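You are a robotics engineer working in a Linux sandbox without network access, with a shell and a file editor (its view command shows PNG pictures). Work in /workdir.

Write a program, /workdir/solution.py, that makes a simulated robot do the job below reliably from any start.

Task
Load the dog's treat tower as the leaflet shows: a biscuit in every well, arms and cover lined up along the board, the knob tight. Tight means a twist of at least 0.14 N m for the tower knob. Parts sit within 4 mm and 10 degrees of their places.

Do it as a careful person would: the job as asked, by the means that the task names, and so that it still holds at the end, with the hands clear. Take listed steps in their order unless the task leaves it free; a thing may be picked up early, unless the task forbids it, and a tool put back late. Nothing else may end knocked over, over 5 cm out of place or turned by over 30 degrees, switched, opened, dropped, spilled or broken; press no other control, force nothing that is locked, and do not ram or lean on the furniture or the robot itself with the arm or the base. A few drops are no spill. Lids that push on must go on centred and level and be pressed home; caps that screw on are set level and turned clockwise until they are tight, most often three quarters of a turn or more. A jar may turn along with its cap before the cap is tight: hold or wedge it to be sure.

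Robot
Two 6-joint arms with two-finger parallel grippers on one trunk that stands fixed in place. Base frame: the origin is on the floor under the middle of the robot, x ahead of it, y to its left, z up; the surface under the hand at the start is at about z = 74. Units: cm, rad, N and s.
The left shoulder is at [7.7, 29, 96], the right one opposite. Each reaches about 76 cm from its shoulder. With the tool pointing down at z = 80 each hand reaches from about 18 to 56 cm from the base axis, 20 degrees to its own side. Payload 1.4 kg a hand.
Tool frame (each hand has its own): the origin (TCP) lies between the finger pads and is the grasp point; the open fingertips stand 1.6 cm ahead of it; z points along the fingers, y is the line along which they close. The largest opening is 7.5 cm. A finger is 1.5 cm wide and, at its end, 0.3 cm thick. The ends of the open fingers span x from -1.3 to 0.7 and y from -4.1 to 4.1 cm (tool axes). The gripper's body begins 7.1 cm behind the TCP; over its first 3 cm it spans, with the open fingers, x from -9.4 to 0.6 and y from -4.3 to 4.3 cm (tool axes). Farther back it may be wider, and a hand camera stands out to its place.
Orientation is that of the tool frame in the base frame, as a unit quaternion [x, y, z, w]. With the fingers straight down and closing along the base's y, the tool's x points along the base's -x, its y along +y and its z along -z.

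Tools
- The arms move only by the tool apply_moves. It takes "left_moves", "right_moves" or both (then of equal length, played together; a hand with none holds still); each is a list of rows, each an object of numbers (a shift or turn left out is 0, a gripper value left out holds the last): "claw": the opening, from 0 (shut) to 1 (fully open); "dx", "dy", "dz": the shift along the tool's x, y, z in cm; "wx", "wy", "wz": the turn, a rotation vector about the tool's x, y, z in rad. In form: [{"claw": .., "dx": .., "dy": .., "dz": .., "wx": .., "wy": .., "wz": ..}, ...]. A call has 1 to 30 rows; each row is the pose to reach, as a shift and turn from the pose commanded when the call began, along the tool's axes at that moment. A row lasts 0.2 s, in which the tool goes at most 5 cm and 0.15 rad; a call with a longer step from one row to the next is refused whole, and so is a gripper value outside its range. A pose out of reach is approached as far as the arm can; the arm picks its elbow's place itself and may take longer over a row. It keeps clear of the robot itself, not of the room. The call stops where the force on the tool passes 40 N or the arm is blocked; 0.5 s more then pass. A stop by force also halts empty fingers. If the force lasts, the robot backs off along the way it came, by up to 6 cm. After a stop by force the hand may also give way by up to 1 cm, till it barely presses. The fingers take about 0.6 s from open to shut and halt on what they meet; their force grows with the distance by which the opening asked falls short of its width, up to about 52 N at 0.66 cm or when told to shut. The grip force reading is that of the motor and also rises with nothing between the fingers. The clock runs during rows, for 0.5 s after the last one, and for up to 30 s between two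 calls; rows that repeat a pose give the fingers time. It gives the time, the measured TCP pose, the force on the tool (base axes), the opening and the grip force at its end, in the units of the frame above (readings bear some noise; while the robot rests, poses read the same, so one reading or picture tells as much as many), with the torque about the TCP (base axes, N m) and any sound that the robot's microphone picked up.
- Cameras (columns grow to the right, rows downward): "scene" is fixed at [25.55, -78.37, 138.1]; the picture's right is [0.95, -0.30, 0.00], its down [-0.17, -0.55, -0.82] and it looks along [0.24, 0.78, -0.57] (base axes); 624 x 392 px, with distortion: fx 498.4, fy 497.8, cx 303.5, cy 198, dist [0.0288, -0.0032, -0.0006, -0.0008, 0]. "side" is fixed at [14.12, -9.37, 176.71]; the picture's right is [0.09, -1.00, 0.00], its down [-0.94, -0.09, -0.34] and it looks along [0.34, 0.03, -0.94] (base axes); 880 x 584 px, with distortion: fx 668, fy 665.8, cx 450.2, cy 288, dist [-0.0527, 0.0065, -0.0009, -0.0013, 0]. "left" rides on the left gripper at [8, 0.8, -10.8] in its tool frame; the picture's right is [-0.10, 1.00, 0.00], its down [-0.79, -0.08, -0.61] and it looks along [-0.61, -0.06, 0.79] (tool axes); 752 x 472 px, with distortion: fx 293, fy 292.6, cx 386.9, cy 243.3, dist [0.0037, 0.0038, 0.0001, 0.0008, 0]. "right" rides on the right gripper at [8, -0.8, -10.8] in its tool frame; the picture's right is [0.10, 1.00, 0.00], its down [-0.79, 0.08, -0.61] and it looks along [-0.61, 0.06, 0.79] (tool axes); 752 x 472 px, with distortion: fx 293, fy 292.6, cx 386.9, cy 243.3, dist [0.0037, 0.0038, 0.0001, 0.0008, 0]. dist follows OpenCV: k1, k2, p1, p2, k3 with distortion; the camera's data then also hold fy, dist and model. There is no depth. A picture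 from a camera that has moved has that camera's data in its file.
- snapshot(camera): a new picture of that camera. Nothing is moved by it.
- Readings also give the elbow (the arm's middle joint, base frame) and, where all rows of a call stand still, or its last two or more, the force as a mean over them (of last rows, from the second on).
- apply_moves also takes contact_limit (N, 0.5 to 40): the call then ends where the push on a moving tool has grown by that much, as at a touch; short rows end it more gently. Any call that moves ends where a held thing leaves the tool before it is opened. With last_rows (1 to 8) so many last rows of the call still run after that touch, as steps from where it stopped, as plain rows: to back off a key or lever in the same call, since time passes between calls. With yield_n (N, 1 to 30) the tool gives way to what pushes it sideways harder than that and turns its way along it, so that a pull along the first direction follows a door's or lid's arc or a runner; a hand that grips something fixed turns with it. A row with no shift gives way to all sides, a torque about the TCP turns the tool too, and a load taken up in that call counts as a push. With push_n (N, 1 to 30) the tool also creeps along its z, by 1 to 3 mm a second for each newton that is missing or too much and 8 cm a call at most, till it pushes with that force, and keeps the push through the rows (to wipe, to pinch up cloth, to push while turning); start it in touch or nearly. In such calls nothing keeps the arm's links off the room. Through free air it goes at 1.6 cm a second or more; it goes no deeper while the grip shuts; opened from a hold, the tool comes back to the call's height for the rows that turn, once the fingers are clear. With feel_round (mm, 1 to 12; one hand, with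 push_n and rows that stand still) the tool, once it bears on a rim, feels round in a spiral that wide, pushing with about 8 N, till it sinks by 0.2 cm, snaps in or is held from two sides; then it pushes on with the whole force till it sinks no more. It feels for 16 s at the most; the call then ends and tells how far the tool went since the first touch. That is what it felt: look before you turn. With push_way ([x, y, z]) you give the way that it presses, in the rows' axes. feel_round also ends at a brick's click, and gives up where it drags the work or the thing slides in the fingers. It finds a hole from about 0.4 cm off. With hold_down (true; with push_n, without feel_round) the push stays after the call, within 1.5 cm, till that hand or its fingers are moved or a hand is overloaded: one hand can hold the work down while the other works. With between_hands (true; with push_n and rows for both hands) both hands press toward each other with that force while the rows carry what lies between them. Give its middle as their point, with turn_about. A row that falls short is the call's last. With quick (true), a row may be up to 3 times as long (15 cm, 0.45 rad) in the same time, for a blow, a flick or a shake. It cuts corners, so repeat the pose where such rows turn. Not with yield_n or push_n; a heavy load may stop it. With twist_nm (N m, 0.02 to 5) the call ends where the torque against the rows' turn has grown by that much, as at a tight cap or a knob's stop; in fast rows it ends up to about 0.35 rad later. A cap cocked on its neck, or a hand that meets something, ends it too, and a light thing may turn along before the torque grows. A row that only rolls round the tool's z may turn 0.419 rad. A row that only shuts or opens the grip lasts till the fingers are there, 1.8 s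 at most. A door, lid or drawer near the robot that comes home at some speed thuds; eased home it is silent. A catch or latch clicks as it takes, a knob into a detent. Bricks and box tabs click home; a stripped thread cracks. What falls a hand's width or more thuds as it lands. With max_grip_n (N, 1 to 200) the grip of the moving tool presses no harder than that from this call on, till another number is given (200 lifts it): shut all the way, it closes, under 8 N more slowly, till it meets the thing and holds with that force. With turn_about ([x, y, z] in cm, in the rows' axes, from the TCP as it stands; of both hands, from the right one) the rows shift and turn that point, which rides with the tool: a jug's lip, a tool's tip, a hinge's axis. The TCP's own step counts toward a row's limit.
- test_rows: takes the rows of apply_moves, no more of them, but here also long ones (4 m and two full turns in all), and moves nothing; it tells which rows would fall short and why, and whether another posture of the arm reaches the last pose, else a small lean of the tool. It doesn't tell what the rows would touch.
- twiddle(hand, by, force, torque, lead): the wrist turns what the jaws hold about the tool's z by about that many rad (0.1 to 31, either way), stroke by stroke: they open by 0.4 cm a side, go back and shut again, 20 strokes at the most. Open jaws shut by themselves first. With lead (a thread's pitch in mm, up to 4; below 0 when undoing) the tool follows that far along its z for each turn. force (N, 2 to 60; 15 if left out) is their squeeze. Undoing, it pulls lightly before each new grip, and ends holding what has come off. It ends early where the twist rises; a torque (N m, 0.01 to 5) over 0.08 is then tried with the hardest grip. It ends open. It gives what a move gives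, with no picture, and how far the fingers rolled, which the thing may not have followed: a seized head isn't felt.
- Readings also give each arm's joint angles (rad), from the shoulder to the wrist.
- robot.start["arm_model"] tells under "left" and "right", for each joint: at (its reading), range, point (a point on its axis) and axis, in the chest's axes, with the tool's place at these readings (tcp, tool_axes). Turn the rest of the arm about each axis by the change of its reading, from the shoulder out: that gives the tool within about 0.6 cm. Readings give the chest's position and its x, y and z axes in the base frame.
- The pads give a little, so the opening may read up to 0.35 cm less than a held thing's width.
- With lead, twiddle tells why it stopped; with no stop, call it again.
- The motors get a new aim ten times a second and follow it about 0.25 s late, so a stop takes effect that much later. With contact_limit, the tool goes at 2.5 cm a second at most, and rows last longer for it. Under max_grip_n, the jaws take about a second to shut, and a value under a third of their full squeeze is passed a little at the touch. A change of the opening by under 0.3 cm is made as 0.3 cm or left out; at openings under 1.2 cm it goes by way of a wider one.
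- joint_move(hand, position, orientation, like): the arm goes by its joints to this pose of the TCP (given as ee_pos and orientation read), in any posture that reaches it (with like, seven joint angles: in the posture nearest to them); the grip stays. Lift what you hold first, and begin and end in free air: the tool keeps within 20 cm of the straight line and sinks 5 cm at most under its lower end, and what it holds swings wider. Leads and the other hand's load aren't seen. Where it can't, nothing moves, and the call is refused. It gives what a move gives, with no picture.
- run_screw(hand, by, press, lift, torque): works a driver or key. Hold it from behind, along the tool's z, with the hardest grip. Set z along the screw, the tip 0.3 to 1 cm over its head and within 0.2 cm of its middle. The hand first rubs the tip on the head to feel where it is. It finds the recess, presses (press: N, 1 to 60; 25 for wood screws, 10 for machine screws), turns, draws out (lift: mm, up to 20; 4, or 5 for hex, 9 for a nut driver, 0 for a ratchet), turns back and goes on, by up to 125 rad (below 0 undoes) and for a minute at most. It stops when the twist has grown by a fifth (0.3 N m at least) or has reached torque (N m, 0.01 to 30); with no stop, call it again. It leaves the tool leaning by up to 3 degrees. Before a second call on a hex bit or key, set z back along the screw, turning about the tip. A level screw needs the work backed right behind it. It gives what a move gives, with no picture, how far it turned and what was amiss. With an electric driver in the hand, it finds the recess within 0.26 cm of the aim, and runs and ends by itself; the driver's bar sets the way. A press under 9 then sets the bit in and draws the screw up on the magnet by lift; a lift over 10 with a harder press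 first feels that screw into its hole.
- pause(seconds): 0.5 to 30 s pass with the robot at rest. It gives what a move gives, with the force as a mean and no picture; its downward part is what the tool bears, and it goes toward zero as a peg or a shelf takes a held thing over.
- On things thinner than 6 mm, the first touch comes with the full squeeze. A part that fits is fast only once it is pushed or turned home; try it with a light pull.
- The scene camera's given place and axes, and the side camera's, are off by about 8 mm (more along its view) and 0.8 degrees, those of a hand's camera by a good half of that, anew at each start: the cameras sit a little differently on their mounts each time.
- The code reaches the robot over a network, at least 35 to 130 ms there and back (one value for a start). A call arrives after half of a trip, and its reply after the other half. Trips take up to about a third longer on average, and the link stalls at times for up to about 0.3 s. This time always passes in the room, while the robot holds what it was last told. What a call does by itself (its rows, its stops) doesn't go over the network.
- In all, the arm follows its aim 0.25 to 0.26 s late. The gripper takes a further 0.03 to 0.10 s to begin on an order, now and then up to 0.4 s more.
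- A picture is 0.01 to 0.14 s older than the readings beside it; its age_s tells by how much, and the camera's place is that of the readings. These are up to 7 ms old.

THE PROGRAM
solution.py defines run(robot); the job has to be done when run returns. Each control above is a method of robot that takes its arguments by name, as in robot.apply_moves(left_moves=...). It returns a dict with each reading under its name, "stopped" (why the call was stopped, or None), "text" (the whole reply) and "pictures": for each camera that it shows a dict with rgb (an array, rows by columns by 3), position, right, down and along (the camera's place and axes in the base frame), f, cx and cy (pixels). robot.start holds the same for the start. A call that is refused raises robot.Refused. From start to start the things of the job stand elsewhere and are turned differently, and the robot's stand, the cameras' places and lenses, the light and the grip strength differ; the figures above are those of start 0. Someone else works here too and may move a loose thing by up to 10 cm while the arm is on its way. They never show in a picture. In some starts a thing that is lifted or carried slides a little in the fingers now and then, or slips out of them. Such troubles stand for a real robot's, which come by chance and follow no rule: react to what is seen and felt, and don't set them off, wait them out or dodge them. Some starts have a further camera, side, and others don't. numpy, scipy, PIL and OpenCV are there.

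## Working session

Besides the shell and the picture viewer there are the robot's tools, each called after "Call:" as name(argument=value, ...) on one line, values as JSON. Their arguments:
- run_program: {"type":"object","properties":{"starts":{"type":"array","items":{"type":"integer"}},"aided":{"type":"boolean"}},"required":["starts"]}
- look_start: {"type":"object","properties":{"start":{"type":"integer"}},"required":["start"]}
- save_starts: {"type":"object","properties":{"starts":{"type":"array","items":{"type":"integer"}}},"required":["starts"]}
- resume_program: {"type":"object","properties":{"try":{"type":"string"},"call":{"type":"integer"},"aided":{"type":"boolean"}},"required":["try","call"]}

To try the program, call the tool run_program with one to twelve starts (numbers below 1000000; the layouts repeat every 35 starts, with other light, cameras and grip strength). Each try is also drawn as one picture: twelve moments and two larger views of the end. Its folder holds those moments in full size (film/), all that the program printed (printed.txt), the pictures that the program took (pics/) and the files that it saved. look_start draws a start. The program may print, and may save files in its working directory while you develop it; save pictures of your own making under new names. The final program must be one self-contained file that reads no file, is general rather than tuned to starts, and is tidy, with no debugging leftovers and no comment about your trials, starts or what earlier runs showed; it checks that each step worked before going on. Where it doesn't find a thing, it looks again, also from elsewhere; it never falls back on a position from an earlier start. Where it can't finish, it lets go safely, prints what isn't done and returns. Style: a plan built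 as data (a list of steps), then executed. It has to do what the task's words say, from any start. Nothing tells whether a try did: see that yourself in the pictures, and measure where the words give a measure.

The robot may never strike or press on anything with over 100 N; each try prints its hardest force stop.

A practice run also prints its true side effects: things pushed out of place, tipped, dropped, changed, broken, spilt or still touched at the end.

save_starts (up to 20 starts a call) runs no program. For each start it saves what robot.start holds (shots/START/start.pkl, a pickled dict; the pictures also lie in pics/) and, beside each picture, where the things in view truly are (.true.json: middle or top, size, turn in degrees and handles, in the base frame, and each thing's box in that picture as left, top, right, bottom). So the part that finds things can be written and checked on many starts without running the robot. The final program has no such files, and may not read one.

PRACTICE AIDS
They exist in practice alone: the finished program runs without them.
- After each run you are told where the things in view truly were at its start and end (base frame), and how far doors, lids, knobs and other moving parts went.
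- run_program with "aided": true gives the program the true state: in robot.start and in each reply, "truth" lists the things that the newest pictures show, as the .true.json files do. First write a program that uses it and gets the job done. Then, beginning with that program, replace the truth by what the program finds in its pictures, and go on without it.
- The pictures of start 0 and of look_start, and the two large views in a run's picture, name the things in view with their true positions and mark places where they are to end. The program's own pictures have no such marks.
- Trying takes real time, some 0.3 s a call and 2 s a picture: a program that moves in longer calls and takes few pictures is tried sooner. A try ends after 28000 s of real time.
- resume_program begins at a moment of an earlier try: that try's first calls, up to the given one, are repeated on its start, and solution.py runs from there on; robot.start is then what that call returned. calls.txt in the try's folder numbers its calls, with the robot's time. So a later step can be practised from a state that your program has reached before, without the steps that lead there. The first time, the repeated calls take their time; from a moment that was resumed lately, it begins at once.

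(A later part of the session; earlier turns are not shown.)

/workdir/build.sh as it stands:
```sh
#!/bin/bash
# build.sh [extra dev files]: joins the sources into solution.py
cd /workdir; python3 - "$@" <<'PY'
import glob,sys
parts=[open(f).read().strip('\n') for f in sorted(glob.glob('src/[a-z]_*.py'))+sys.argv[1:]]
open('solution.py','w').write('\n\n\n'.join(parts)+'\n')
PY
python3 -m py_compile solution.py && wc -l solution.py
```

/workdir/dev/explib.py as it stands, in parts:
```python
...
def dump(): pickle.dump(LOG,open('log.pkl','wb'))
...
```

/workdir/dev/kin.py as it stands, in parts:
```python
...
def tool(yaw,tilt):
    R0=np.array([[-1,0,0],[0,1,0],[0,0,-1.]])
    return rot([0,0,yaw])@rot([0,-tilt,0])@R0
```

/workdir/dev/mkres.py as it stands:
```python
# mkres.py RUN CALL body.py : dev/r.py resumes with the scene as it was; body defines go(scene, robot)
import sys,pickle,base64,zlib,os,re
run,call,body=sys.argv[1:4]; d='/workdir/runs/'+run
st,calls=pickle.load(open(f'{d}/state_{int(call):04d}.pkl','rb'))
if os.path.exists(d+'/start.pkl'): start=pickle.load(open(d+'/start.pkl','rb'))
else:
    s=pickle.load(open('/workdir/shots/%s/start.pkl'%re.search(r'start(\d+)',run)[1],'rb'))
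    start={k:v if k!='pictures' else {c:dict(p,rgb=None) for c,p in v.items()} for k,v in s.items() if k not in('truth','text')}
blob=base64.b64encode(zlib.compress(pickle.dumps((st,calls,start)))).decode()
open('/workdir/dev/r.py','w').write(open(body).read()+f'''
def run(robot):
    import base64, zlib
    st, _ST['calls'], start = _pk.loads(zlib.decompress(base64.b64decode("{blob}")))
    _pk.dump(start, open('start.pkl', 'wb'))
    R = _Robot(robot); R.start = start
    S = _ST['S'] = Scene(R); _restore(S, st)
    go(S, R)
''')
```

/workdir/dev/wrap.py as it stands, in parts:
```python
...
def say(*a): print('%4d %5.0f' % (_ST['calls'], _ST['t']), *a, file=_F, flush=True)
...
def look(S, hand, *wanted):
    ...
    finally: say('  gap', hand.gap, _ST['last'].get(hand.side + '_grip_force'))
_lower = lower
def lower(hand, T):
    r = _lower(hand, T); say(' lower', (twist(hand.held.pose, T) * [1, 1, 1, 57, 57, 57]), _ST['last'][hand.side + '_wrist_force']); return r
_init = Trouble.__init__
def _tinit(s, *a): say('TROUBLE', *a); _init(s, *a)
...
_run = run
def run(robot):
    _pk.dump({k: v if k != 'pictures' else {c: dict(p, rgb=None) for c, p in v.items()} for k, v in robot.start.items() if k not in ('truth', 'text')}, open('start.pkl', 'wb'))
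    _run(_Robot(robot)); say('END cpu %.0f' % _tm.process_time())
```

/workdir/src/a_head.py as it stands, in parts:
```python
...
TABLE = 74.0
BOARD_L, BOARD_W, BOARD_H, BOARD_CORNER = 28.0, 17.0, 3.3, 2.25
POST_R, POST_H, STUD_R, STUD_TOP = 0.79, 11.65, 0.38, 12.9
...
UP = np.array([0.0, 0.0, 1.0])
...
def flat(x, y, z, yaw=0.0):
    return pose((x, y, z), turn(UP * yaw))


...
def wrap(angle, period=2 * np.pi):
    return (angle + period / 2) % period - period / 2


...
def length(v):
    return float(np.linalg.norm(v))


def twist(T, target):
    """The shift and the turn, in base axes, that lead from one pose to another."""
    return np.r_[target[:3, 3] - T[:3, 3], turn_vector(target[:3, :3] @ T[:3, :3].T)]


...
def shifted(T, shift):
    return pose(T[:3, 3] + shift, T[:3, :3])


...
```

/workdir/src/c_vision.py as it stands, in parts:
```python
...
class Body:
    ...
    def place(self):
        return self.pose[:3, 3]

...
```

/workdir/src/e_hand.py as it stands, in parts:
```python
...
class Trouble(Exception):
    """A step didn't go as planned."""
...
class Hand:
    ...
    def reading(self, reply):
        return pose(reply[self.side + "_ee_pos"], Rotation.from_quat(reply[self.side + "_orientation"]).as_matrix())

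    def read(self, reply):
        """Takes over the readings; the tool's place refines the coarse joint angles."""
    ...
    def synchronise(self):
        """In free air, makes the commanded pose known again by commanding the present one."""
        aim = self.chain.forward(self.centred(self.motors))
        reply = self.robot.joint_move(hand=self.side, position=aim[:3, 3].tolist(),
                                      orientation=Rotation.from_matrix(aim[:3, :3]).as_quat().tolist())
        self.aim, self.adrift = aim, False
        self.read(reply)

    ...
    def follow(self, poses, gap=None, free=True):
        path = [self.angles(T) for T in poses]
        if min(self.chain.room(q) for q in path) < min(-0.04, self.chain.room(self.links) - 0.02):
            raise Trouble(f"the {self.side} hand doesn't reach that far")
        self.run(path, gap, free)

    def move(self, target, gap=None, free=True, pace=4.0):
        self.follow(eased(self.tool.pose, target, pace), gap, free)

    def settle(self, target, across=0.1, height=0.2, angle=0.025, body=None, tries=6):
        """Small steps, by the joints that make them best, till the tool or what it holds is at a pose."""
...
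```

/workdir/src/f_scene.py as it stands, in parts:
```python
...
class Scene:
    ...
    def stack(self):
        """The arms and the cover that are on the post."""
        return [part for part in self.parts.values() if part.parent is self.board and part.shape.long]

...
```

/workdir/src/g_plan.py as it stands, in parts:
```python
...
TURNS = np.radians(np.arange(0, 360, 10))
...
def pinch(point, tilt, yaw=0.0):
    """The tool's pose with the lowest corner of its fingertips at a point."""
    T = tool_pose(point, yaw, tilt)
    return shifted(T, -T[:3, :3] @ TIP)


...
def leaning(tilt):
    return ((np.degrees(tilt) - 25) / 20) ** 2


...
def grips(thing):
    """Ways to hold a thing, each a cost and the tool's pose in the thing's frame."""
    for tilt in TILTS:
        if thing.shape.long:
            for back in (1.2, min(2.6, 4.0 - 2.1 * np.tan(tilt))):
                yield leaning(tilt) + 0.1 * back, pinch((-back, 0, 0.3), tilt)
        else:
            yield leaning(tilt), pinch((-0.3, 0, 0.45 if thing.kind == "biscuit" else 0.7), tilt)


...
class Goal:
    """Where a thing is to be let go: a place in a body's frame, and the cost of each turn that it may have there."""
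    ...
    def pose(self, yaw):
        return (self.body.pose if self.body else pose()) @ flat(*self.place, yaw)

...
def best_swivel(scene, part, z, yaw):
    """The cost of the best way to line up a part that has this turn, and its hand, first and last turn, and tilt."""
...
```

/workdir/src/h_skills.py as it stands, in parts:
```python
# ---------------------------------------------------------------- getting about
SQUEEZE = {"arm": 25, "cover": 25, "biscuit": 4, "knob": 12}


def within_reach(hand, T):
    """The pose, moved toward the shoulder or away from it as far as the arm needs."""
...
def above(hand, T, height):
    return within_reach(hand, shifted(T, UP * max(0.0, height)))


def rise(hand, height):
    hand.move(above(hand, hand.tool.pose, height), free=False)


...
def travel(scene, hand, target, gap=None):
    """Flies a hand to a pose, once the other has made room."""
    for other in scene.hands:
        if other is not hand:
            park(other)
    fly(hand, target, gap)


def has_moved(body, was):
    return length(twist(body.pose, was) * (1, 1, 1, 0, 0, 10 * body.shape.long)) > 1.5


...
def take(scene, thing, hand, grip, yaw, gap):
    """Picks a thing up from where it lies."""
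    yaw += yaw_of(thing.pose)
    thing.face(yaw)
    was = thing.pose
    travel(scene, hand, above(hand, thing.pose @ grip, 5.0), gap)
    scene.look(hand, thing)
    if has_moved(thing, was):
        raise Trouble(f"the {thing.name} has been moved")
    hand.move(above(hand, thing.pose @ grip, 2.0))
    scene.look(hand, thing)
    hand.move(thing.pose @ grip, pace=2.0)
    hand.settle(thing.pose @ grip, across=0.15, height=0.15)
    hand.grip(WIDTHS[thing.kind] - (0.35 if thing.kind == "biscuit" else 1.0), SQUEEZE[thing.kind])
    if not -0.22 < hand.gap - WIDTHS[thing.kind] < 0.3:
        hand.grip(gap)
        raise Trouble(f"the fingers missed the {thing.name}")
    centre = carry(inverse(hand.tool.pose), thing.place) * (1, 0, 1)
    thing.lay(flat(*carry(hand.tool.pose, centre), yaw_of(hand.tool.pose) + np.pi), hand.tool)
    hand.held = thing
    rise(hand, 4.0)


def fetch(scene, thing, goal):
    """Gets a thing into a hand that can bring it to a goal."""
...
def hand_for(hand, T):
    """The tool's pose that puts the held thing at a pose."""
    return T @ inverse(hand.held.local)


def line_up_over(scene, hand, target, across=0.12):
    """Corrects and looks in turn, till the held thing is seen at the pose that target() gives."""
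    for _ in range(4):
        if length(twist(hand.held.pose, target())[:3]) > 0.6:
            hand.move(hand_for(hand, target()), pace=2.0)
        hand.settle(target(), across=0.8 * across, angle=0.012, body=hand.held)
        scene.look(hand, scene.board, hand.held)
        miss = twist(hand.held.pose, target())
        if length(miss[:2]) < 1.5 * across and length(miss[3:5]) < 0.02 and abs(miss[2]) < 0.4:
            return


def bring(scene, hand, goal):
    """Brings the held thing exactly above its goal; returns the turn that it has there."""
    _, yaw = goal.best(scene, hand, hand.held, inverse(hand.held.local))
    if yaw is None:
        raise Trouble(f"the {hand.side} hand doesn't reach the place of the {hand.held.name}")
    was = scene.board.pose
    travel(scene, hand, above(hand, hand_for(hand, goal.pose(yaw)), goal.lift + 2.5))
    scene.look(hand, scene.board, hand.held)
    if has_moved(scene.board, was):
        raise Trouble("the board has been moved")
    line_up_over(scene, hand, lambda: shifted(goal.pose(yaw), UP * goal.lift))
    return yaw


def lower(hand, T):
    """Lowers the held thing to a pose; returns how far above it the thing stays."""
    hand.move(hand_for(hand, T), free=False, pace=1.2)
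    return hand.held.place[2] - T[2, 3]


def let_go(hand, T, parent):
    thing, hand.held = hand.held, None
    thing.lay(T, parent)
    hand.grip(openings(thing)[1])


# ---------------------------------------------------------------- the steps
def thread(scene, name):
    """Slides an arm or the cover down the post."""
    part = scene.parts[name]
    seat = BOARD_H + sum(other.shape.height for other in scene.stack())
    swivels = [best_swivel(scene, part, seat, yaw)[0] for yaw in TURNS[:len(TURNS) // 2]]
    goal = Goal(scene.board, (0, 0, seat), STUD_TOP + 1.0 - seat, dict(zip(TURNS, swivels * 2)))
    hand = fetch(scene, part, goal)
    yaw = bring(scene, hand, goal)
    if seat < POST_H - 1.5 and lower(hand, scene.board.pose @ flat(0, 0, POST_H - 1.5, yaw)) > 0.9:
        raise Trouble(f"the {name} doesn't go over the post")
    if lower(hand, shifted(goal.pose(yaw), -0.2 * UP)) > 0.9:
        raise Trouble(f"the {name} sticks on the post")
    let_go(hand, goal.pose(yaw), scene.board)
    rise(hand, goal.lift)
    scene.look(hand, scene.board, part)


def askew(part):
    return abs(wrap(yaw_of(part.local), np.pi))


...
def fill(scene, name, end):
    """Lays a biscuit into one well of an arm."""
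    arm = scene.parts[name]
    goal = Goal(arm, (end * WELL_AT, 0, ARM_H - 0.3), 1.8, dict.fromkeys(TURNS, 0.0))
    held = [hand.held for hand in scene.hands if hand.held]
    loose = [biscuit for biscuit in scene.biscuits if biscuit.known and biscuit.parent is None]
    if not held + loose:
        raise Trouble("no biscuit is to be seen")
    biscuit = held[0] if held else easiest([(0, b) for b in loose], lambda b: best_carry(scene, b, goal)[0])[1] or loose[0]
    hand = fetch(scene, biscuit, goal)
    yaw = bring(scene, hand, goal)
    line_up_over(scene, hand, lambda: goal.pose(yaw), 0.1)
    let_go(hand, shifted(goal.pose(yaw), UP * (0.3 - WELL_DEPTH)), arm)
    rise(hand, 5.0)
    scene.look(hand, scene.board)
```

View /workdir/dev/a.png

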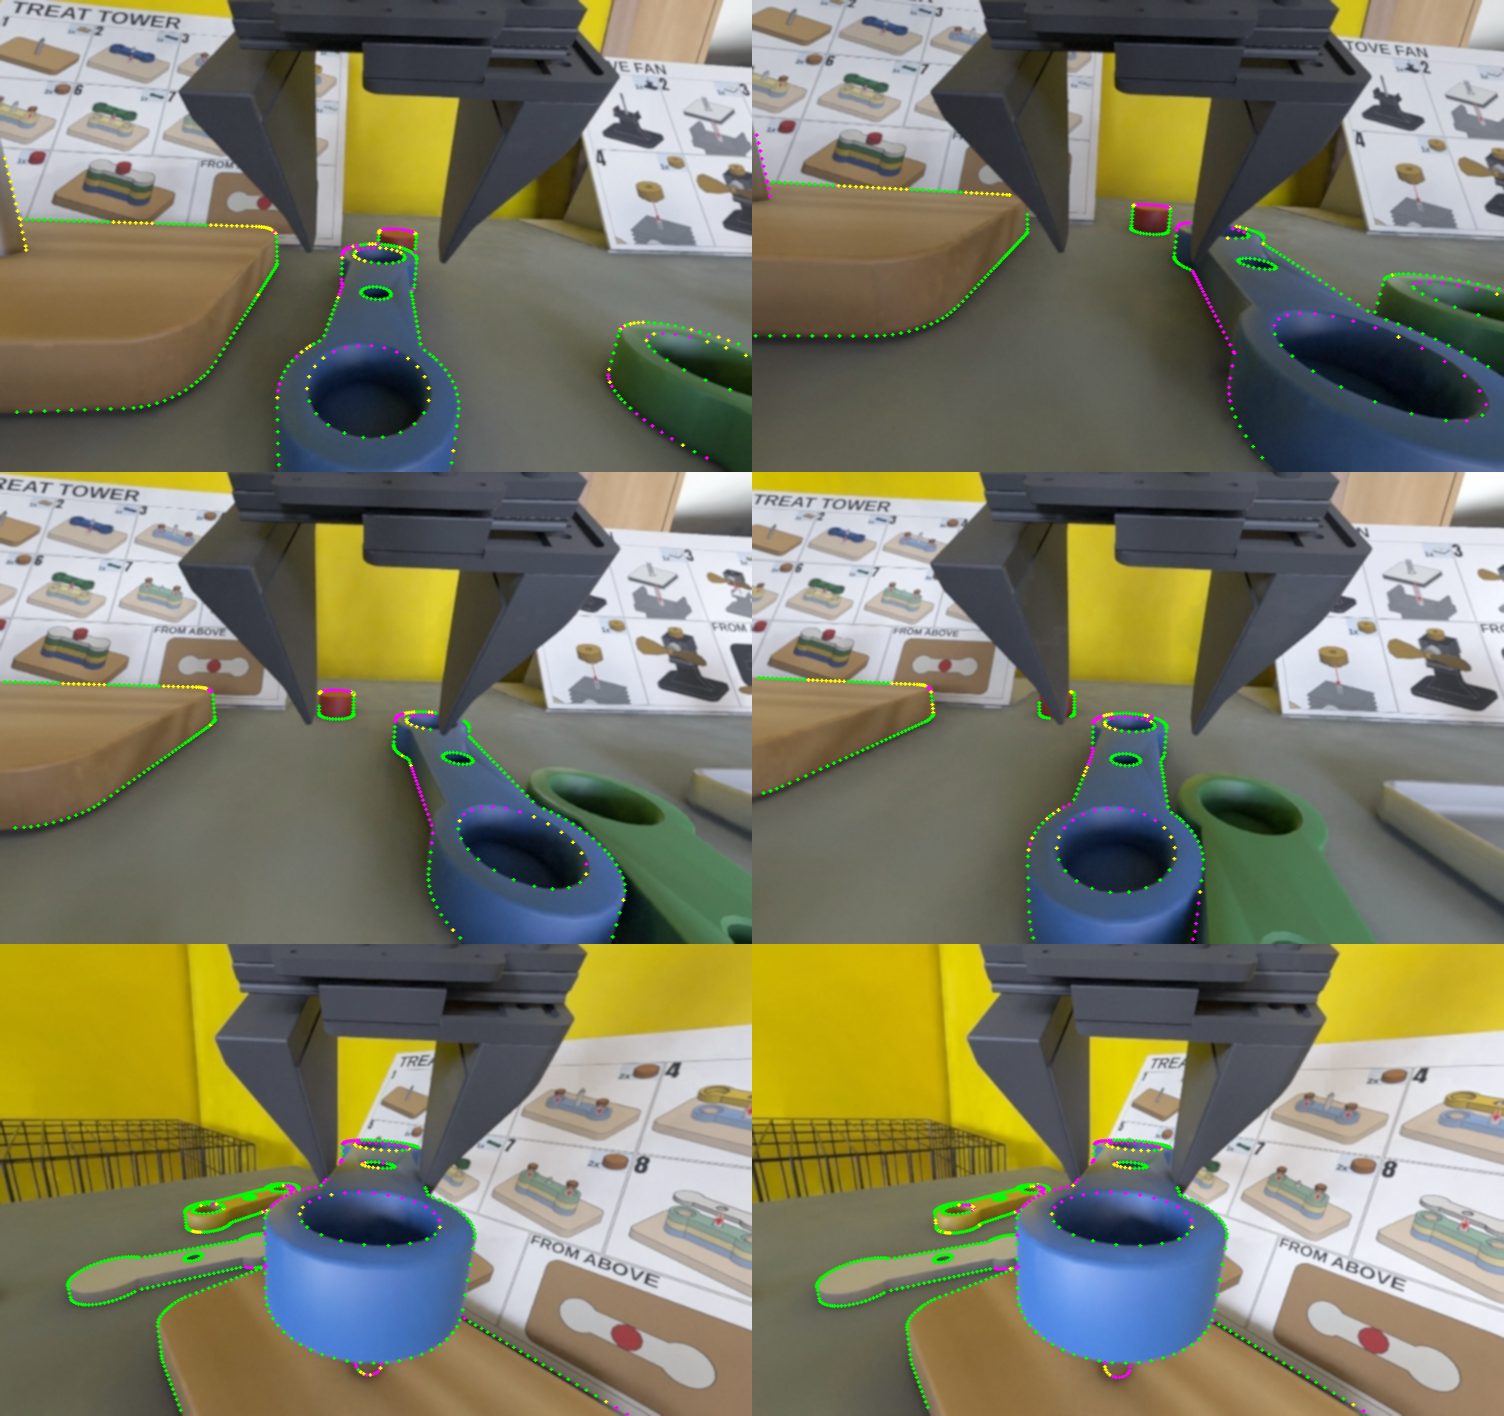

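```bash
cd /workdir; python3 - <<'EOF'
p='src/h_skills.py'; s=open(p).read()
s=s.replace('''def has_moved(body, was):
    return length(twist(body.pose, was) * (1, 1, 1, 0, 0, 10 * body.shape.long)) > 1.5
''','''def check(scene, hand, fixed, *others):
    """Looks with a hand, and makes sure that a thing still is where the plan took it to be."""
    was = fixed.pose
    scene.look(hand, fixed, *others)
    if length(twist(fixed.pose, was) * (1, 1, 1, 0, 0, 10 * fixed.shape.long)) > 1.3:
        raise Trouble(f"the {fixed.name} has been moved")
''')
s=s.replace('''    was = thing.pose
    travel(scene, hand, above(hand, thing.pose @ grip, 5.0), gap)
    scene.look(hand, thing)
    if has_moved(thing, was):
        raise Trouble(f"the {thing.name} has been moved")
    hand.move(above(hand, thing.pose @ grip, 2.0))
    scene.look(hand, thing)
''','''    travel(scene, hand, above(hand, thing.pose @ grip, 6.0), gap)
    check(scene, hand, thing)
    hand.move(above(hand, thing.pose @ grip, thing.shape.height + 0.5))
    check(scene, hand, thing)
''')
s=s.replace("        scene.look(hand, scene.board, hand.held)\n        miss","        check(scene, hand, scene.board, hand.held)\n        miss")
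s=s.replace('''    was = scene.board.pose
    travel(scene, hand, above(hand, hand_for(hand, goal.pose(yaw)), goal.lift + 2.5))
    scene.look(hand, scene.board, hand.held)
    if has_moved(scene.board, was):
        raise Trouble("the board has been moved")
''','''    travel(scene, hand, above(hand, hand_for(hand, goal.pose(yaw)), goal.lift + 2.5))
    check(scene, hand, scene.board, hand.held)
''')
s=s.replace('''        was = scene.board.pose
        first''','''        first''')
s=s.replace('''            scene.look(hand, scene.board, part)
        if has_moved(scene.board, was):
            raise Trouble("the board has been moved")
''','''            check(scene, hand, scene.board, part)
''')
s=s.replace('"arm": 25, "cover": 25','"arm": 200, "cover": 200')
open(p,'w').write(s)
p='src/g_plan.py'; s=open(p).read()
s=s.replace('''            for back in (1.2, min(2.6, 4.0 - 2.1 * np.tan(tilt))):
                yield leaning(tilt) + 0.1 * back, pinch((-back, 0, 0.3), tilt)
''','''            yield leaning(tilt), pinch((-0.3, 0, 0.3), tilt)
''')
open(p,'w').write(s)
EOF
cd dev; cat > b5.py <<'EOF'
def go(S,R):
    part=S.parts['blue arm']; seat=BOARD_H+2; rng=np.random.default_rng(0)
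    goal=Goal(S.board,(0,0,seat),STUD_TOP+1.0-seat,dict.fromkeys(TURNS,0.0))
    for _ in range(3):
        try: hand=fetch(S,part,goal); yaw=bring(S,hand,goal); break
        except Trouble: pass
    for i in range(16):
        a=(i//2)*np.pi/4; dx,dy=0.25*np.cos(a),0.25*np.sin(a)
        P=lambda z,x=0,y=0: S.board.pose@flat(0,0,z,yaw)@pose((dx+x,dy+y,0))
        say('TEST','feel' if i%2 else 'raster',round(dx,2),round(dy,2))
        try:
            line_up_over(S,hand,lambda:P(STUD_TOP+1),0.2)
            if i%2:
                lower(hand,P(POST_H+0.2)); t=_ST['t']
                way=(hand.aim[:3,:3].T@-UP).tolist()
                r=R.apply_moves(right_moves=[{}]*3,push_n=5,feel_round=8,push_way=way)
                hand.aim=hand.reading(r); hand.adrift=True; hand.read(r)
                say('  feel',_ST['t']-t,'z',part.place[2]-TABLE,[l for l in r['text'].split('\n') if not l.startswith(('left_','right_','chest','time','truth'))])
            else:
                lower(hand,P(POST_H-0.8))
                for way in (1,-1):
                  if part.place[2]-TABLE<POST_H-0.35: break
                  for x0 in (-0.45,-0.15,0.15):
                    ys=[0,.3,.6,.3,0,-.3,-.6,-.3]*2
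                    hand.follow([hand_for(hand,P(POST_H-0.9,way*(x0+0.3*k/16),y)) for k,y in enumerate(ys+[0])],free=False)
                    say('  sweep',twist(P(0)@pose((-dx,-dy,0)),part.pose)[:3])
                    if part.place[2]-TABLE<POST_H-0.35: break
                lower(hand,P(POST_H-2,-dx,-dy))
            S.look(hand,S.board,part)
            hand.move(hand_for(hand,P(STUD_TOP+1,-dx,-dy)),free=False,pace=2)
            if hand.adrift: rise(hand,2); hand.synchronise()
        except Trouble: rise(hand,8)
EOF
python3 mkres.py 012_start2 25 b5.py && ../build.sh dev/wrap.py dev/r.py
cat > show1.py <<'EOF'
import sys,re
L=open(sys.argv[1]).read().split('\n')
for i,l in enumerate(L):
    if 'look' in l:
        if 'look' not in L[i+1] or 'look' not in L[i-1] and 'TEST' not in L[i-1]: print('   ',re.sub(r'.*? blue ','',l)[:90])
    else: print(l[10:330])
EOF
```

```text
1533 solution.py
```

Call:
resume_program(try="012_start2", call=25, aided=true)

```text
start 2: the program ran to its end; ended at 419 s after 167 calls; force stops 0; side effects: dt tray0 is still touched; picture: runs/018_start2/film.png
truly, at the start (base frame, cm): treat tower board middle [59.6, -14.7, 80.4], turned 89.0 degrees; blue swivel arm middle [56.3, -36.1, 75.2], turned -9.0 degrees; dog biscuit middle [35.3, -2.2, 74.7], turned -146.0 degrees; dog biscuit middle [37.6, -8.0, 74.7], turned 109.0 degrees; yellow swivel arm middle [68.7, 20.4, 75.2], turned 10.0 degrees; dog biscuit middle [42.7, -35.2, 74.7], turned 23.0 degrees; dog biscuit middle [44.8, -12.5, 74.7], turned 173.0 degrees; green swivel arm middle [43.6, -48.9, 75.2], turned 178.0 degrees; dog biscuit middle [42.7, -27.9, 74.7], turned -142.0 degrees; dog biscuit middle [41.4, 14.5, 74.7], turned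 -58.0 degrees; white swivel cover middle [56.8, 8.4, 74.7], turned -15.0 degrees; tower knob middle [70.1, -40.1, 75.2], turned -5.0 degrees
truly, at the end (base frame, cm): treat tower board middle [59.6, -14.6, 80.4], turned 89.0 degrees; blue swivel arm middle [59.4, -14.7, 91.4], turned 9.0 degrees; dog biscuit middle [35.3, -2.2, 74.7], turned -146.0 degrees; dog biscuit middle [37.6, -8.0, 74.7], turned 109.0 degrees; yellow swivel arm middle [68.7, 20.4, 75.2], turned 10.0 degrees; dog biscuit middle [42.7, -35.2, 74.7], turned 23.0 degrees; dog biscuit middle [44.8, -12.5, 74.7], turned 173.0 degrees; green swivel arm middle [43.6, -48.9, 75.2], turned 178.0 degrees; dog biscuit middle [42.7, -27.9, 74.7], turned -142.0 degrees; dog biscuit middle [41.4, 14.5, 74.7], turned -58.0 degrees; white swivel cover middle [56.8, 8.4, 74.7], turned -15.0 degrees; tower knob middle [70.1, -40.1, 75.2], turned -5.0 degrees; treat tower leaflet middle [81.4, -13.6, 87.3], turned -92.0 degrees
```

```bash
cd /workdir/runs; d=$(ls -d 018*); python3 ../dev/show1.py $d/log.txt | sed 's/  */ /g' | head -n 120
```

```text
 take blue arm right tilt 40 [ 56.47 -36.46 74. ]
 0.70/113 0.2s
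 0.59/107 0.7s
 TROUBLE the blue arm has been moved
 gap 5.99 None
 take blue arm right tilt 40 [ 54.2 -42.37 74. ]
 0.66/116 0.1s
 0.56/131 0.1s
 gap 3.96 57.7
 0.53/127 est[ 0.2 -0.02 17.51] true[ 0.3 0.01 17.6 ] yaw -79.7/-80 tilt 0.4/1 0.2s
 0.54/127 est[ 0.13 -0.05 15.08] true[ 0.2 0. 15.2] yaw -79.6/-79 tilt 0.2/0 0.2s
 TEST raster 0.25 0.0
 0.53/127 est[ 0.11 -0.34 15.22] true[ 0.21 -0.3 15.4 ] yaw -80.1/-80 tilt 0.6/1 0.2s
 lower [ 0.11 0.03 -0.03 0.05 -0.18 0. ] [-1.5, -0.7, -1.6]
 lower [-0.08 -0.03 -0.14 -0.12 0.34 0.02] [-0.8, 0.0, -1.6]
 0.55/125 est[ 0.03 -0.31 11.06] true[ 0. -0.1 11.1] yaw -80.0/-80 tilt 0.2/0 0.2s
 TEST feel 0.25 0.0
 0.54/127 est[ 0.03 0. 15.01] true[ 0.1 0.1 15.1] yaw -80.0/-80 tilt 0.2/0 0.1s
 lower [-0.12 -0.04 -0.18 -0.15 0.41 0.03] [-2.0, 0.2, -1.5]
 feel 18.599999999999994 z 11.708571683595153 ["right joints allow a turn about the tool's z of: [1.745, -2.269]", 'the right tool went since the first touch: [-0.39, 0.42, -0.02]']
 0.54/127 est[ 0.47 -0.34 13.04] true[ 0.5 -0.19 13.1 ] yaw -81.8/-82 tilt 5.6/6 0.2s
 TEST raster 0.18 0.18
 0.53/127 est[ 0.07 -0.09 14.91] true[ 0.1 0. 15. ] yaw -79.9/-80 tilt 0.2/0 0.2s
 lower [-0.04 0.01 -0.68 -0.03 0.31 0.05] [-1.0, -0.5, 1.8]
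 sweep [ 0.03 0.1 11.16]
 lower [-0.05 0.02 -0.2 -0.29 0.26 -0.05] [-1.1, -0.1, -1.8]
 0.56/124 est[ 0.04 -0.26 11.1 ] true[ 0. 0. 11.2] yaw -79.8/-80 tilt 0.3/0 0.3s
 TEST feel 0.18 0.18
 0.53/127 est[ 0.21 0.07 14.9 ] true[ 0.3 0.11 15. ] yaw -79.8/-80 tilt 0.3/0 0.3s
 lower [-0.01 -0. -0.14 -0.1 0.35 -0. ] [-2.6, -0.8, -1.5]
 STOP stopped in row 3 (right hand): it sank and bears again, or is held from two sides; the commanded pose is now the measured one
 feel 20.500000000000014 z 10.386893298690325 ["right joints allow a turn about the tool's z of: [1.92, -2.269]", 'the right tool went since the first touch: [-0.48, -0.3, -1.43]', 'stopped in row 3 (right hand): it sank and bears again, or is held from two sides; the commanded pose is now the measured one']
 0.55/127 est[ 0.1 -0.11 11.68] true[ 0. 0. 11.7] yaw -80.8/-81 tilt 6.6/7 0.3s
 TEST raster 0.0 0.25
 0.53/127 est[ 0.08 0.19 15.2 ] true[ 0.1 0.2 15.3] yaw -80.0/-80 tilt 0.2/0 0.3s
 lower [-0.04 0.13 -0.14 0.25 0.26 0.26] [-1.4, -1.3, -1.0]
 lower [-0.06 -0.03 -0.07 -0.06 0.11 -0.02] [0.6, -0.6, -1.6]
 0.56/122 est[ 0.01 -0.28 10.92] true[ 0. -0.1 11. ] yaw -80.0/-80 tilt 0.3/0 0.3s
 TEST feel 0.0 0.25
 0.53/127 est[ 0.25 0.06 14.97] true[ 0.4 0.21 15.1 ] yaw -80.1/-80 tilt 0.4/1 0.3s
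 lower [-0.08 -0.02 -0.12 -0.03 0.11 -0. ] [0.1, 0.2, -1.0]
 STOP stopped in row 3 (right hand): it sank and bears again, or is held from two sides; the commanded pose is now the measured one
 feel 22.69999999999999 z 10.505256672682748 ["right joints allow a turn about the tool's z of: [1.92, -2.269]", 'the right tool went since the first touch: [-0.26, -0.49, -1.33]', 'stopped in row 3 (right hand): it sank and bears again, or is held from two sides; the commanded pose is now the measured one']
 0.55/128 est[ 0.08 -0.09 11.81] true[ 0. 0. 11.9] yaw -80.6/-81 tilt 7.5/8 0.1s
 TEST raster -0.18 0.18
 0.53/128 est[ 0.06 0.34 15.11] true[ 0.09 0.4 15.2 ] yaw -80.2/-80 tilt 0.2/0 0.1s
 lower [-0.2 0.07 -0.08 0.16 0.54 0.18] [-0.6, 1.2, -1.3]
 lower [ 0.02 0.01 0.1 -0.06 0.21 -0. ] [-2.0, -0.4, -1.3]
 0.55/122 est[ 0.03 -0.18 10.81] true[ 0. 0. 10.9] yaw -79.9/-80 tilt 0.2/0 0.1s
 TEST feel -0.18 0.18
 0.54/128 est[ 0.07 0.34 15.18] true[ 0.09 0.4 15.3 ] yaw -80.1/-80 tilt 0.0/0 0.1s
 lower [ 0.04 0.02 -0.01 0.04 0.03 -0.06] [-0.1, 0.2, -1.4]
 feel 18.400000000000006 z 11.643950399009952 ["right joints allow a turn about the tool's z of: [1.745, -2.269]", 'the right tool went since the first touch: [0.03, 0.31, 0.02]']
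 0.54/127 est[ 0.57 -0.32 12.96] true[ 0.5 -0.09 13.1 ] yaw -84.0/-84 tilt 5.9/6 0.1s
 TEST raster -0.25 0.0
 0.52/127 est[ 0.11 0.38 14.92] true[ 0.09 0.4 15.1 ] yaw -79.4/-79 tilt 0.7/1 0.1s
 lower [-0.2 -0.06 -0.41 -0.29 0.84 0.04] [0.6, -0.2, -0.1]
 lower [-0.04 -0.01 -0.21 -0.08 0.19 0.06] [-0.5, 0.1, -2.4]
 0.55/124 est[ 0.06 -0.27 11.13] true[ 0. 0. 11.2] yaw -80.1/-80 tilt 0.1/0 0.1s
 TEST feel -0.25 0.0
 0.52/127 est[-0.15 0.4 14.83] true[-0.11 0.5 15. ] yaw -80.0/-80 tilt 1.0/1 0.1s
 lower [-0.03 -0.01 -0.15 -0.07 0.24 -0. ] [-2.2, -1.1, -1.4]
 STOP stopped in row 3 (right hand): it sank and bears again, or is held from two sides; the commanded pose is now the measured one
 feel 19.0 z 9.40455598764784 ["right joints allow a turn about the tool's z of: [1.92, -2.269]", 'the right tool went since the first touch: [-0.17, -0.08, -2.16]', 'stopped in row 3 (right hand): it sank and bears again, or is held from two sides; the commanded pose is now the measured one']
 0.53/120 est[ 0.06 -0.16 10.74] true[ 0. 0. 10.8] yaw -80.3/-80 tilt 3.4/4 0.1s
 TEST raster -0.18 -0.18
 0.52/126 est[-0.14 0.33 15.13] true[-0.11 0.4 15.2 ] yaw -79.9/-80 tilt 0.4/1 0.1s
 lower [-0.25 -0.16 -0.63 -0.46 0.84 -0.18] [-0.9, 0.0, -1.9]
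 sweep [ 0.03 -0.1 11.2 ]
 lower [-0. -0. -0.16 -0.08 0.27 -0. ] [-2.2, -0.2, -1.5]
 0.56/123 est[ 0.05 -0.22 11.05] true[ 0. 0. 11.1] yaw -79.9/-80 tilt 0.2/0 0.2s
 TEST feel -0.18 -0.18
 0.51/126 est[-0.36 0.37 14.86] true[-0.41 0.39 15. ] yaw -80.3/-80 tilt 0.5/0 0.1s
 lower [-0.03 -0.01 0.04 0.03 -0.07 -0.01] [-1.4, 0.1, -1.6]
 feel 24.400000000000034 z 6.412288172962775 ["right joints allow a turn about the tool's z of: [1.92, -2.269]", 'the right tool went since the first touch: [-0.33, -0.01, -5.26]']
 0.54/105 est[ 0.03 -0.21 7.83] true[-0.1 -0. 7.8] yaw -80.2/-80 tilt 2.7/3 0.2s
 TEST raster -0.0 -0.25
 0.52/126 est[-0.33 0.17 15.01] true[-0.3 0.19 15.1 ] yaw -79.8/-80 tilt 0.2/0 0.1s
 lower [-0.13 -0.06 -0.66 -0.23 0.67 0.02] [-0.5, 0.1, 0.2]
 sweep [ 0.05 -0.18 11.09]
 lower [-0.05 -0.02 -0.17 -0.14 0.35 0.04] [-1.0, -0.5, -1.4]
 0.55/124 est[ 0. -0.27 11.07] true[-0.1 -0.1 11.2] yaw -79.9/-80 tilt 0.3/1 0.1s
 TEST feel -0.0 -0.25
 0.52/126 est[-0.03 0.17 15.05] true[-0. 0.2 15.2] yaw -79.3/-79 tilt 0.2/0 0.1s
 lower [-0.02 0.03 -0.13 -0. 0.27 0.06] [-0.9, -0.3, -1.4]
 feel 18.600000000000023 z 11.777475869929575 ["right joints allow a turn about the tool's z of: [1.92, -2.269]", 'the right tool went since the first touch: [-0.14, 0.06, 0.02]']
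 0.55/126 est[-0.23 -0.5 13.11] true[-0.29 -0.31 13.2 ] yaw -81.5/-81 tilt 7.1/7 0.1s
 TEST raster 0.18 -0.18
 0.52/126 est[-0.44 -0.15 15.14] true[-0.5 -0.11 15.3 ] yaw -80.1/-80 tilt 0.7/1 0.1s
 lower [ 0.1 0.03 -0.03 0.02 -0.06 0. ] [-0.1, 0.6, -1.3]
 lower [-0.02 -0.02 -0.05 -0.05 -0.02 0.07] [-1.8, -0.1, -0.7]
 0.54/123 est[ 0.1 -0.27 10.93] true[ 0. 0. 11.] yaw -80.2/-80 tilt 0.2/0 0.1s
 TEST feel 0.18 -0.18
 0.52/126 est[-0.38 -0.07 15.11] true[-0.4 -0.01 15.2 ] yaw -80.3/-80 tilt 0.4/1 0.1s
 lower [ 0.1 0.01 -0.04 -0.02 -0.08 0.02] [0.4, 0.4, -0.5]
 STOP stopped in row 3 (right hand): it sank and bears again, or is held from two sides; the commanded pose is now the measured one
 feel 22.0 z 10.466672018369053 ["right joints allow a turn about the tool's z of: [1.92, -2.269]", 'the right tool went since the first touch: [-0.26, -0.45, -1.39]', 'stopped in row 3 (right hand): it sank and bears again, or is held from two sides; the commanded pose is now the measured one']
 0.54/126 est[ 0.07 -0.11 11.72] true[ 0. 0. 11.8] yaw -80.8/-81 tilt 7.0/7 0.2s
```

```bash
cd /workdir; python3 - <<'EOF'
p='src/h_skills.py'; s=open(p).read()
s=s.replace('''    hand.move(above(hand, thing.pose @ grip, thing.shape.height + 0.5))
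    check(scene, hand, thing)
    hand.move(thing.pose @ grip, pace=2.0)
    hand.settle(thing.pose @ grip, across=0.15, height=0.15)
''','''    hand.move(shifted(thing.pose @ grip, 0.2 * UP), free=False, pace=2.0)
    check(scene, hand, thing)
    hand.settle(thing.pose @ grip, across=0.15, height=0.15)
    if length(twist(hand.tool.pose, thing.pose @ grip)[:3]) > 0.5:
        raise Trouble(f"the fingers don't get around the {thing.name}")
''')
a=s.index('def thread('); b=s.index('def askew(')
s=s[:a]+'''def slide_down(hand, T):
    """Lowers the held part along the post to a pose; where it catches, it is swept to and fro till it goes on."""
    part, sweeps, centre = hand.held, list(SWEEPS), T

    def at(z, ahead=0.0, aside=0.0):
        return hand_for(hand, centre @ pose((ahead, aside, z - T[2, 3])))

    shoulder = TABLE + POST_H
    while (z := part.place[2]) > T[2, 3] + 0.4:
        aim = max(T[2, 3] - 0.5, min(z, shoulder) - (1.0 if z > shoulder - 1.2 else 3.0))
        hand.move(at(aim), free=False, pace=1.2)
        if shoulder - 3.0 < part.place[2] < shoulder - 0.5:
            centre = shifted(centre, (part.place - centre[:3, 3]) * (0.6, 0.6, 0))
        if part.place[2] > min(z, shoulder) - 0.3 and part.place[2] > T[2, 3] + 0.4:
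            if not sweeps:
                raise Trouble(f"the {part.name} sticks on the post")
            drift = np.linspace(*sweeps.pop(0), 17)
            hand.follow([at(aim, x, y) for x, y in zip(drift, 0.6 * np.sin(np.arange(17) * np.pi / 4))], free=False)


def thread(scene, name):
    """Slides an arm or the cover down the post."""
    part = scene.parts[name]
    seat = BOARD_H + sum(other.shape.height for other in scene.stack())
    release = max(seat, STUD_TOP - UNDER_PALM)
    swivels = [best_swivel(scene, part, seat, yaw)[0] for yaw in TURNS[:len(TURNS) // 2]]
    goal = Goal(scene.board, (0, 0, release), STUD_TOP + 1.0 - release, dict(zip(TURNS, swivels * 2)))
    hand = fetch(scene, part, goal)
    yaw = bring(scene, hand, goal)
    slide_down(hand, goal.pose(yaw))
    let_go(hand, shifted(goal.pose(yaw), UP * (seat - release)), scene.board)
    rise(hand, goal.lift)
    scene.look(hand, scene.board, part)


'''+s[b:]
s=s.replace('''def lower(hand, T):
    """Lowers the held thing to a pose; returns how far above it the thing stays."""
    hand.move(hand_for(hand, T), free=False, pace=1.2)
    return hand.held.place[2] - T[2, 3]


''','')
s=s.replace('''"knob": 12}
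''','''"knob": 12}
UNDER_PALM = 8.3
SWEEPS = [(-0.15, 0.15), (0.15, 0.45), (0.1, -0.2), (-0.2, -0.5), (-0.45, 0.0), (0.0, 0.45)]
''')
s=s.replace('''    rise(hand, 5.0)
    scene.look(hand, scene.board)
''','''    rise(hand, 5.0)
    try:
        scene.look(hand, scene.board, biscuit)
    except Trouble:
        pass
''')
open(p,'w').write(s)
p='dev/wrap.py'; s=open(p).read()
a=s.index('_lower = lower'); b=s.index('_init = Trouble')
s=s[:a]+'''_slide = slide_down
def slide_down(hand, T):
    c = _ST['calls']; _slide(hand, T); say(' slid in', _ST['calls'] - c, 'calls', twist(hand.held.pose, T) * [1, 1, 1, 57, 57, 57], _ST['last'][hand.side + '_wrist_force'])
'''+s[b:]
s=s.replace("def run(robot):\n    _pk.dump({k","def run(robot):\n    _ST['quiet'] = 1\n    _pk.dump({k")
open(p,'w').write(s)
EOF
./build.sh dev/wrap.py
```

```text
1510 solution.py
```

Call:
run_program(starts=[1,8,4,5], aided=true)

```text
start 1: the program ran to its end; ended at 93 s after 39 calls; force stops 0; side effects: none; picture: runs/019_start1/film.png
truly, at the start (base frame, cm): treat tower board middle [57.0, 5.7, 80.4], turned -84.0 degrees; blue swivel arm middle [52.8, -14.4, 75.2], turned -2.0 degrees; dog biscuit middle [53.0, 45.4, 74.7], turned -179.0 degrees; dog biscuit middle [32.5, 4.3, 74.7], turned 160.0 degrees; yellow swivel arm middle [55.0, 35.5, 75.2], turned 0.0 degrees; dog biscuit middle [42.0, 24.9, 74.7], turned 59.0 degrees; dog biscuit middle [31.3, -12.1, 74.7], turned -57.0 degrees; green swivel arm middle [57.3, -30.9, 75.2], turned 23.0 degrees; dog biscuit middle [24.8, 16.5, 74.7], turned -38.0 degrees; dog biscuit middle [38.0, 17.2, 74.7], turned -43.0 degrees; white swivel cover middle [56.0, 25.9, 74.7], turned -4.0 degrees; tower knob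 middle [36.3, -5.3, 75.2], turned 54.0 degrees
truly, at the end (base frame, cm): treat tower board middle [57.0, 5.7, 80.4], turned -84.0 degrees; blue swivel arm middle [52.7, -16.7, 75.2], turned -6.0 degrees; dog biscuit middle [53.0, 45.4, 74.7], turned -179.0 degrees; dog biscuit middle [32.5, 4.3, 74.7], turned 160.0 degrees; yellow swivel arm middle [55.0, 35.5, 75.2], turned 0.0 degrees; dog biscuit middle [42.0, 24.9, 74.7], turned 59.0 degrees; dog biscuit middle [31.3, -12.1, 74.7], turned -57.0 degrees; green swivel arm middle [57.3, -30.9, 75.2], turned 23.0 degrees; dog biscuit middle [24.8, 16.5, 74.7], turned -38.0 degrees; dog biscuit middle [38.0, 17.2, 74.7], turned -43.0 degrees; white swivel cover middle [56.0, 25.9, 74.7], turned -4.0 degrees; tower knob middle [36.3, -5.3, 75.2], turned 54.0 degrees; scrap tray middle [48.0, -47.2, 75.1], turned -90.0 degrees; thumb nut middle [48.5, -65.0, 86.0], turned -90.0 degrees; stove fan head middle [46.7, -65.0, 83.0], turned -90.0 degrees; new module middle [48.5, -65.0, 80.5], turned -90.0 degrees
thread blue arm: stopped in row 6 (right hand): the held thing left the tool; the commanded pose is now the measured one
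thread blue arm: the blue arm isn't where it was
thread blue arm: the blue arm isn't where it was
Not done: thread blue arm, swivel blue arm, fill blue arm 1, fill blue arm -1, thread yellow arm, swivel yellow arm, fill yellow arm 1, fill yellow arm -1, thread green arm, swivel green arm, fill green arm 1, fill green arm -1, thread cover, swivel cover

start 8: the program ran to its end; ended at 758 s after 458 calls; force stops 0; side effects: none; picture: runs/019_start8/film.png
truly, at the start (base frame, cm): treat tower board middle [63.6, -2.3, 80.4], turned -94.0 degrees; blue swivel arm middle [65.5, -22.2, 75.2], turned -179.0 degrees; dog biscuit middle [51.7, 39.8, 74.7], turned -33.0 degrees; dog biscuit middle [46.3, 10.9, 74.7], turned -31.0 degrees; yellow swivel arm middle [57.2, 30.2, 75.2], turned -5.0 degrees; dog biscuit middle [44.4, -3.9, 74.7], turned -37.0 degrees; dog biscuit middle [46.2, -9.9, 74.7], turned 55.0 degrees; green swivel arm middle [51.8, -35.3, 75.2], turned -158.0 degrees; dog biscuit middle [50.3, -22.8, 74.7], turned 154.0 degrees; dog biscuit middle [32.8, -1.6, 74.7], turned -17.0 degrees; white swivel cover middle [56.1, 19.9, 74.7], turned 7.0 degrees; tower knob middle [40.9, -21.4, 75.2], turned -75.0 degrees; scrap tray middle [53.0, -52.2, 75.1], turned -90.0 degrees
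truly, at the end (base frame, cm): treat tower board middle [63.6, -2.3, 80.4], turned -94.0 degrees; blue swivel arm middle [63.6, -2.3, 78.4], turned -81.0 degrees; dog biscuit middle [51.7, 39.8, 74.7], turned -33.0 degrees; dog biscuit middle [63.9, -9.3, 81.0], turned -7.0 degrees; yellow swivel arm middle [63.7, -2.3, 80.8], turned 96.0 degrees; dog biscuit middle [63.4, 4.6, 81.0], turned -69.0 degrees; dog biscuit middle [62.9, 4.5, 78.5], turned 43.0 degrees; green swivel arm middle [63.6, -2.3, 83.2], turned -90.0 degrees; dog biscuit middle [64.5, -9.1, 78.5], turned -178.0 degrees; dog biscuit middle [63.3, 4.4, 83.4], turned 82.0 degrees; white swivel cover middle [56.1, 19.9, 74.7], turned 7.0 degrees; tower knob middle [40.9, -21.4, 75.2], turned -75.0 degrees; scrap tray middle [53.0, -52.2, 75.1], turned -90.0 degrees; thumb nut middle [53.5, -70.0, 86.0], turned -90.0 degrees; stove fan head middle [51.7, -70.0, 83.0], turned -90.0 degrees; new module middle [53.5, -70.0, 80.5], turned -90.0 degrees
thread blue arm: the blue arm sticks on the post
fill green arm -1: no hand can bring the biscuit to its place
fill green arm -1: no hand can bring the biscuit to its place
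fill green arm -1: no hand can bring the biscuit to its place
Not done: fill green arm -1, thread cover, swivel cover

start 4: the program ran to its end; ended at 185 s after 95 calls; force stops 0; side effects: dt biscuit2 broken; picture: runs/019_start4/film.png
truly, at the start (base frame, cm): treat tower board middle [55.4, -1.2, 80.4], turned -89.0 degrees; blue swivel arm middle [56.9, -22.4, 75.2], turned -10.0 degrees; dog biscuit middle [32.4, 7.3, 74.7], turned 15.0 degrees; dog biscuit middle [35.7, 0.0, 74.7], turned -93.0 degrees; yellow swivel arm middle [48.8, 36.0, 75.2], turned -18.0 degrees; dog biscuit middle [38.7, 25.3, 74.7], turned 174.0 degrees; dog biscuit middle [29.8, 13.1, 74.7], turned 17.0 degrees; green swivel arm middle [54.7, -37.0, 75.2], turned 153.0 degrees; dog biscuit middle [39.6, -17.5, 74.7], turned 169.0 degrees; dog biscuit middle [30.5, -0.4, 74.7], turned -12.0 degrees; white swivel cover middle [54.3, 22.9, 74.7], turned 6.0 degrees; tower knob middle [40.9, -6.7, 75.2], turned -24.0 degrees
truly, at the end (base frame, cm): treat tower board middle [55.4, -1.2, 80.4], turned -89.0 degrees; blue swivel arm middle [55.4, -1.3, 78.4], turned 91.0 degrees; dog biscuit middle [32.4, 7.3, 74.7], turned 15.0 degrees; dog biscuit middle [35.7, 0.0, 74.7], turned -93.0 degrees; yellow swivel arm middle [48.8, 36.0, 75.2], turned -18.0 degrees; dog biscuit middle [215.0, 80.0, -5999.3], turned 174.0 degrees; dog biscuit middle [29.8, 13.1, 74.7], turned 17.0 degrees; green swivel arm middle [54.7, -37.0, 75.2], turned 153.0 degrees; dog biscuit middle [39.6, -17.5, 74.7], turned 169.0 degrees; dog biscuit middle [30.5, -0.4, 74.7], turned -12.0 degrees; white swivel cover middle [54.4, 22.9, 74.7], turned 6.0 degrees; tower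 knob middle [40.9, -6.7, 75.2], turned -24.0 degrees; scrap tray middle [48.0, -52.2, 75.1], turned -90.0 degrees; thumb nut middle [48.5, -70.0, 86.0], turned -90.0 degrees; stove fan head middle [46.7, -70.0, 83.0], turned -90.0 degrees
fill blue arm 1: stopped in row 1 (left hand): the held thing left the tool; the commanded pose is now the measured one
fill blue arm 1: the fingers missed the biscuit
fill blue arm 1: the biscuit isn't where it was
Not done: fill blue arm 1, fill blue arm -1, thread yellow arm, swivel yellow arm, fill yellow arm 1, fill yellow arm -1, thread green arm, swivel green arm, fill green arm 1, fill green arm -1, thread cover, swivel cover

start 5: the program ran to its end; ended at 141 s after 65 calls; force stops 0; side effects: none; picture: runs/019_start5/film.png
truly, at the start (base frame, cm): treat tower board middle [55.5, -7.0, 80.4], turned -85.0 degrees; blue swivel arm middle [53.1, -27.5, 75.2], turned 7.0 degrees; dog biscuit middle [51.8, 33.5, 74.7], turned 168.0 degrees; dog biscuit middle [68.8, 13.7, 74.7], turned 98.0 degrees; yellow swivel arm middle [32.5, 24.4, 75.2], turned -18.0 degrees; dog biscuit middle [35.4, -20.1, 74.7], turned 140.0 degrees; dog biscuit middle [39.8, -14.4, 74.7], turned -27.0 degrees; green swivel arm middle [53.9, -37.0, 75.2], turned 2.0 degrees; dog biscuit middle [29.2, 3.0, 74.7], turned 71.0 degrees; dog biscuit middle [39.2, -32.7, 74.7], turned 48.0 degrees; white swivel cover middle [54.1, 14.6, 74.7], turned 4.0 degrees; tower knob middle [39.4, -8.0, 75.2], turned 107.0 degrees; scrap tray middle [48.0, -57.2, 75.1], turned -90.0 degrees
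truly, at the end (base frame, cm): treat tower board middle [55.5, -7.0, 80.4], turned -85.0 degrees; blue swivel arm middle [53.1, -27.5, 75.2], turned 7.0 degrees; dog biscuit middle [51.8, 33.5, 74.7], turned 168.0 degrees; dog biscuit middle [68.8, 13.7, 74.7], turned 98.0 degrees; yellow swivel arm middle [32.5, 24.4, 75.2], turned -18.0 degrees; dog biscuit middle [35.4, -20.1, 74.7], turned 140.0 degrees; dog biscuit middle [39.8, -14.4, 74.7], turned -27.0 degrees; green swivel arm middle [53.9, -37.0, 75.2], turned 2.0 degrees; dog biscuit middle [29.2, 3.0, 74.7], turned 71.0 degrees; dog biscuit middle [39.2, -32.7, 74.7], turned 48.0 degrees; white swivel cover middle [54.1, 14.6, 74.7], turned 4.0 degrees; tower knob middle [39.4, -8.0, 75.2], turned 107.0 degrees; scrap tray middle [48.0, -57.2, 75.1], turned -90.0 degrees
survey : the pictures of the board don't agree
survey : the pictures of the board don't agree
survey : the pictures of the board don't agree
Not done: survey, thread blue arm, swivel blue arm, fill blue arm 1, fill blue arm -1, thread yellow arm, swivel yellow arm, fill yellow arm 1, fill yellow arm -1, thread green arm, swivel green arm, fill green arm 1, fill green arm -1, thread cover, swivel cover
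```

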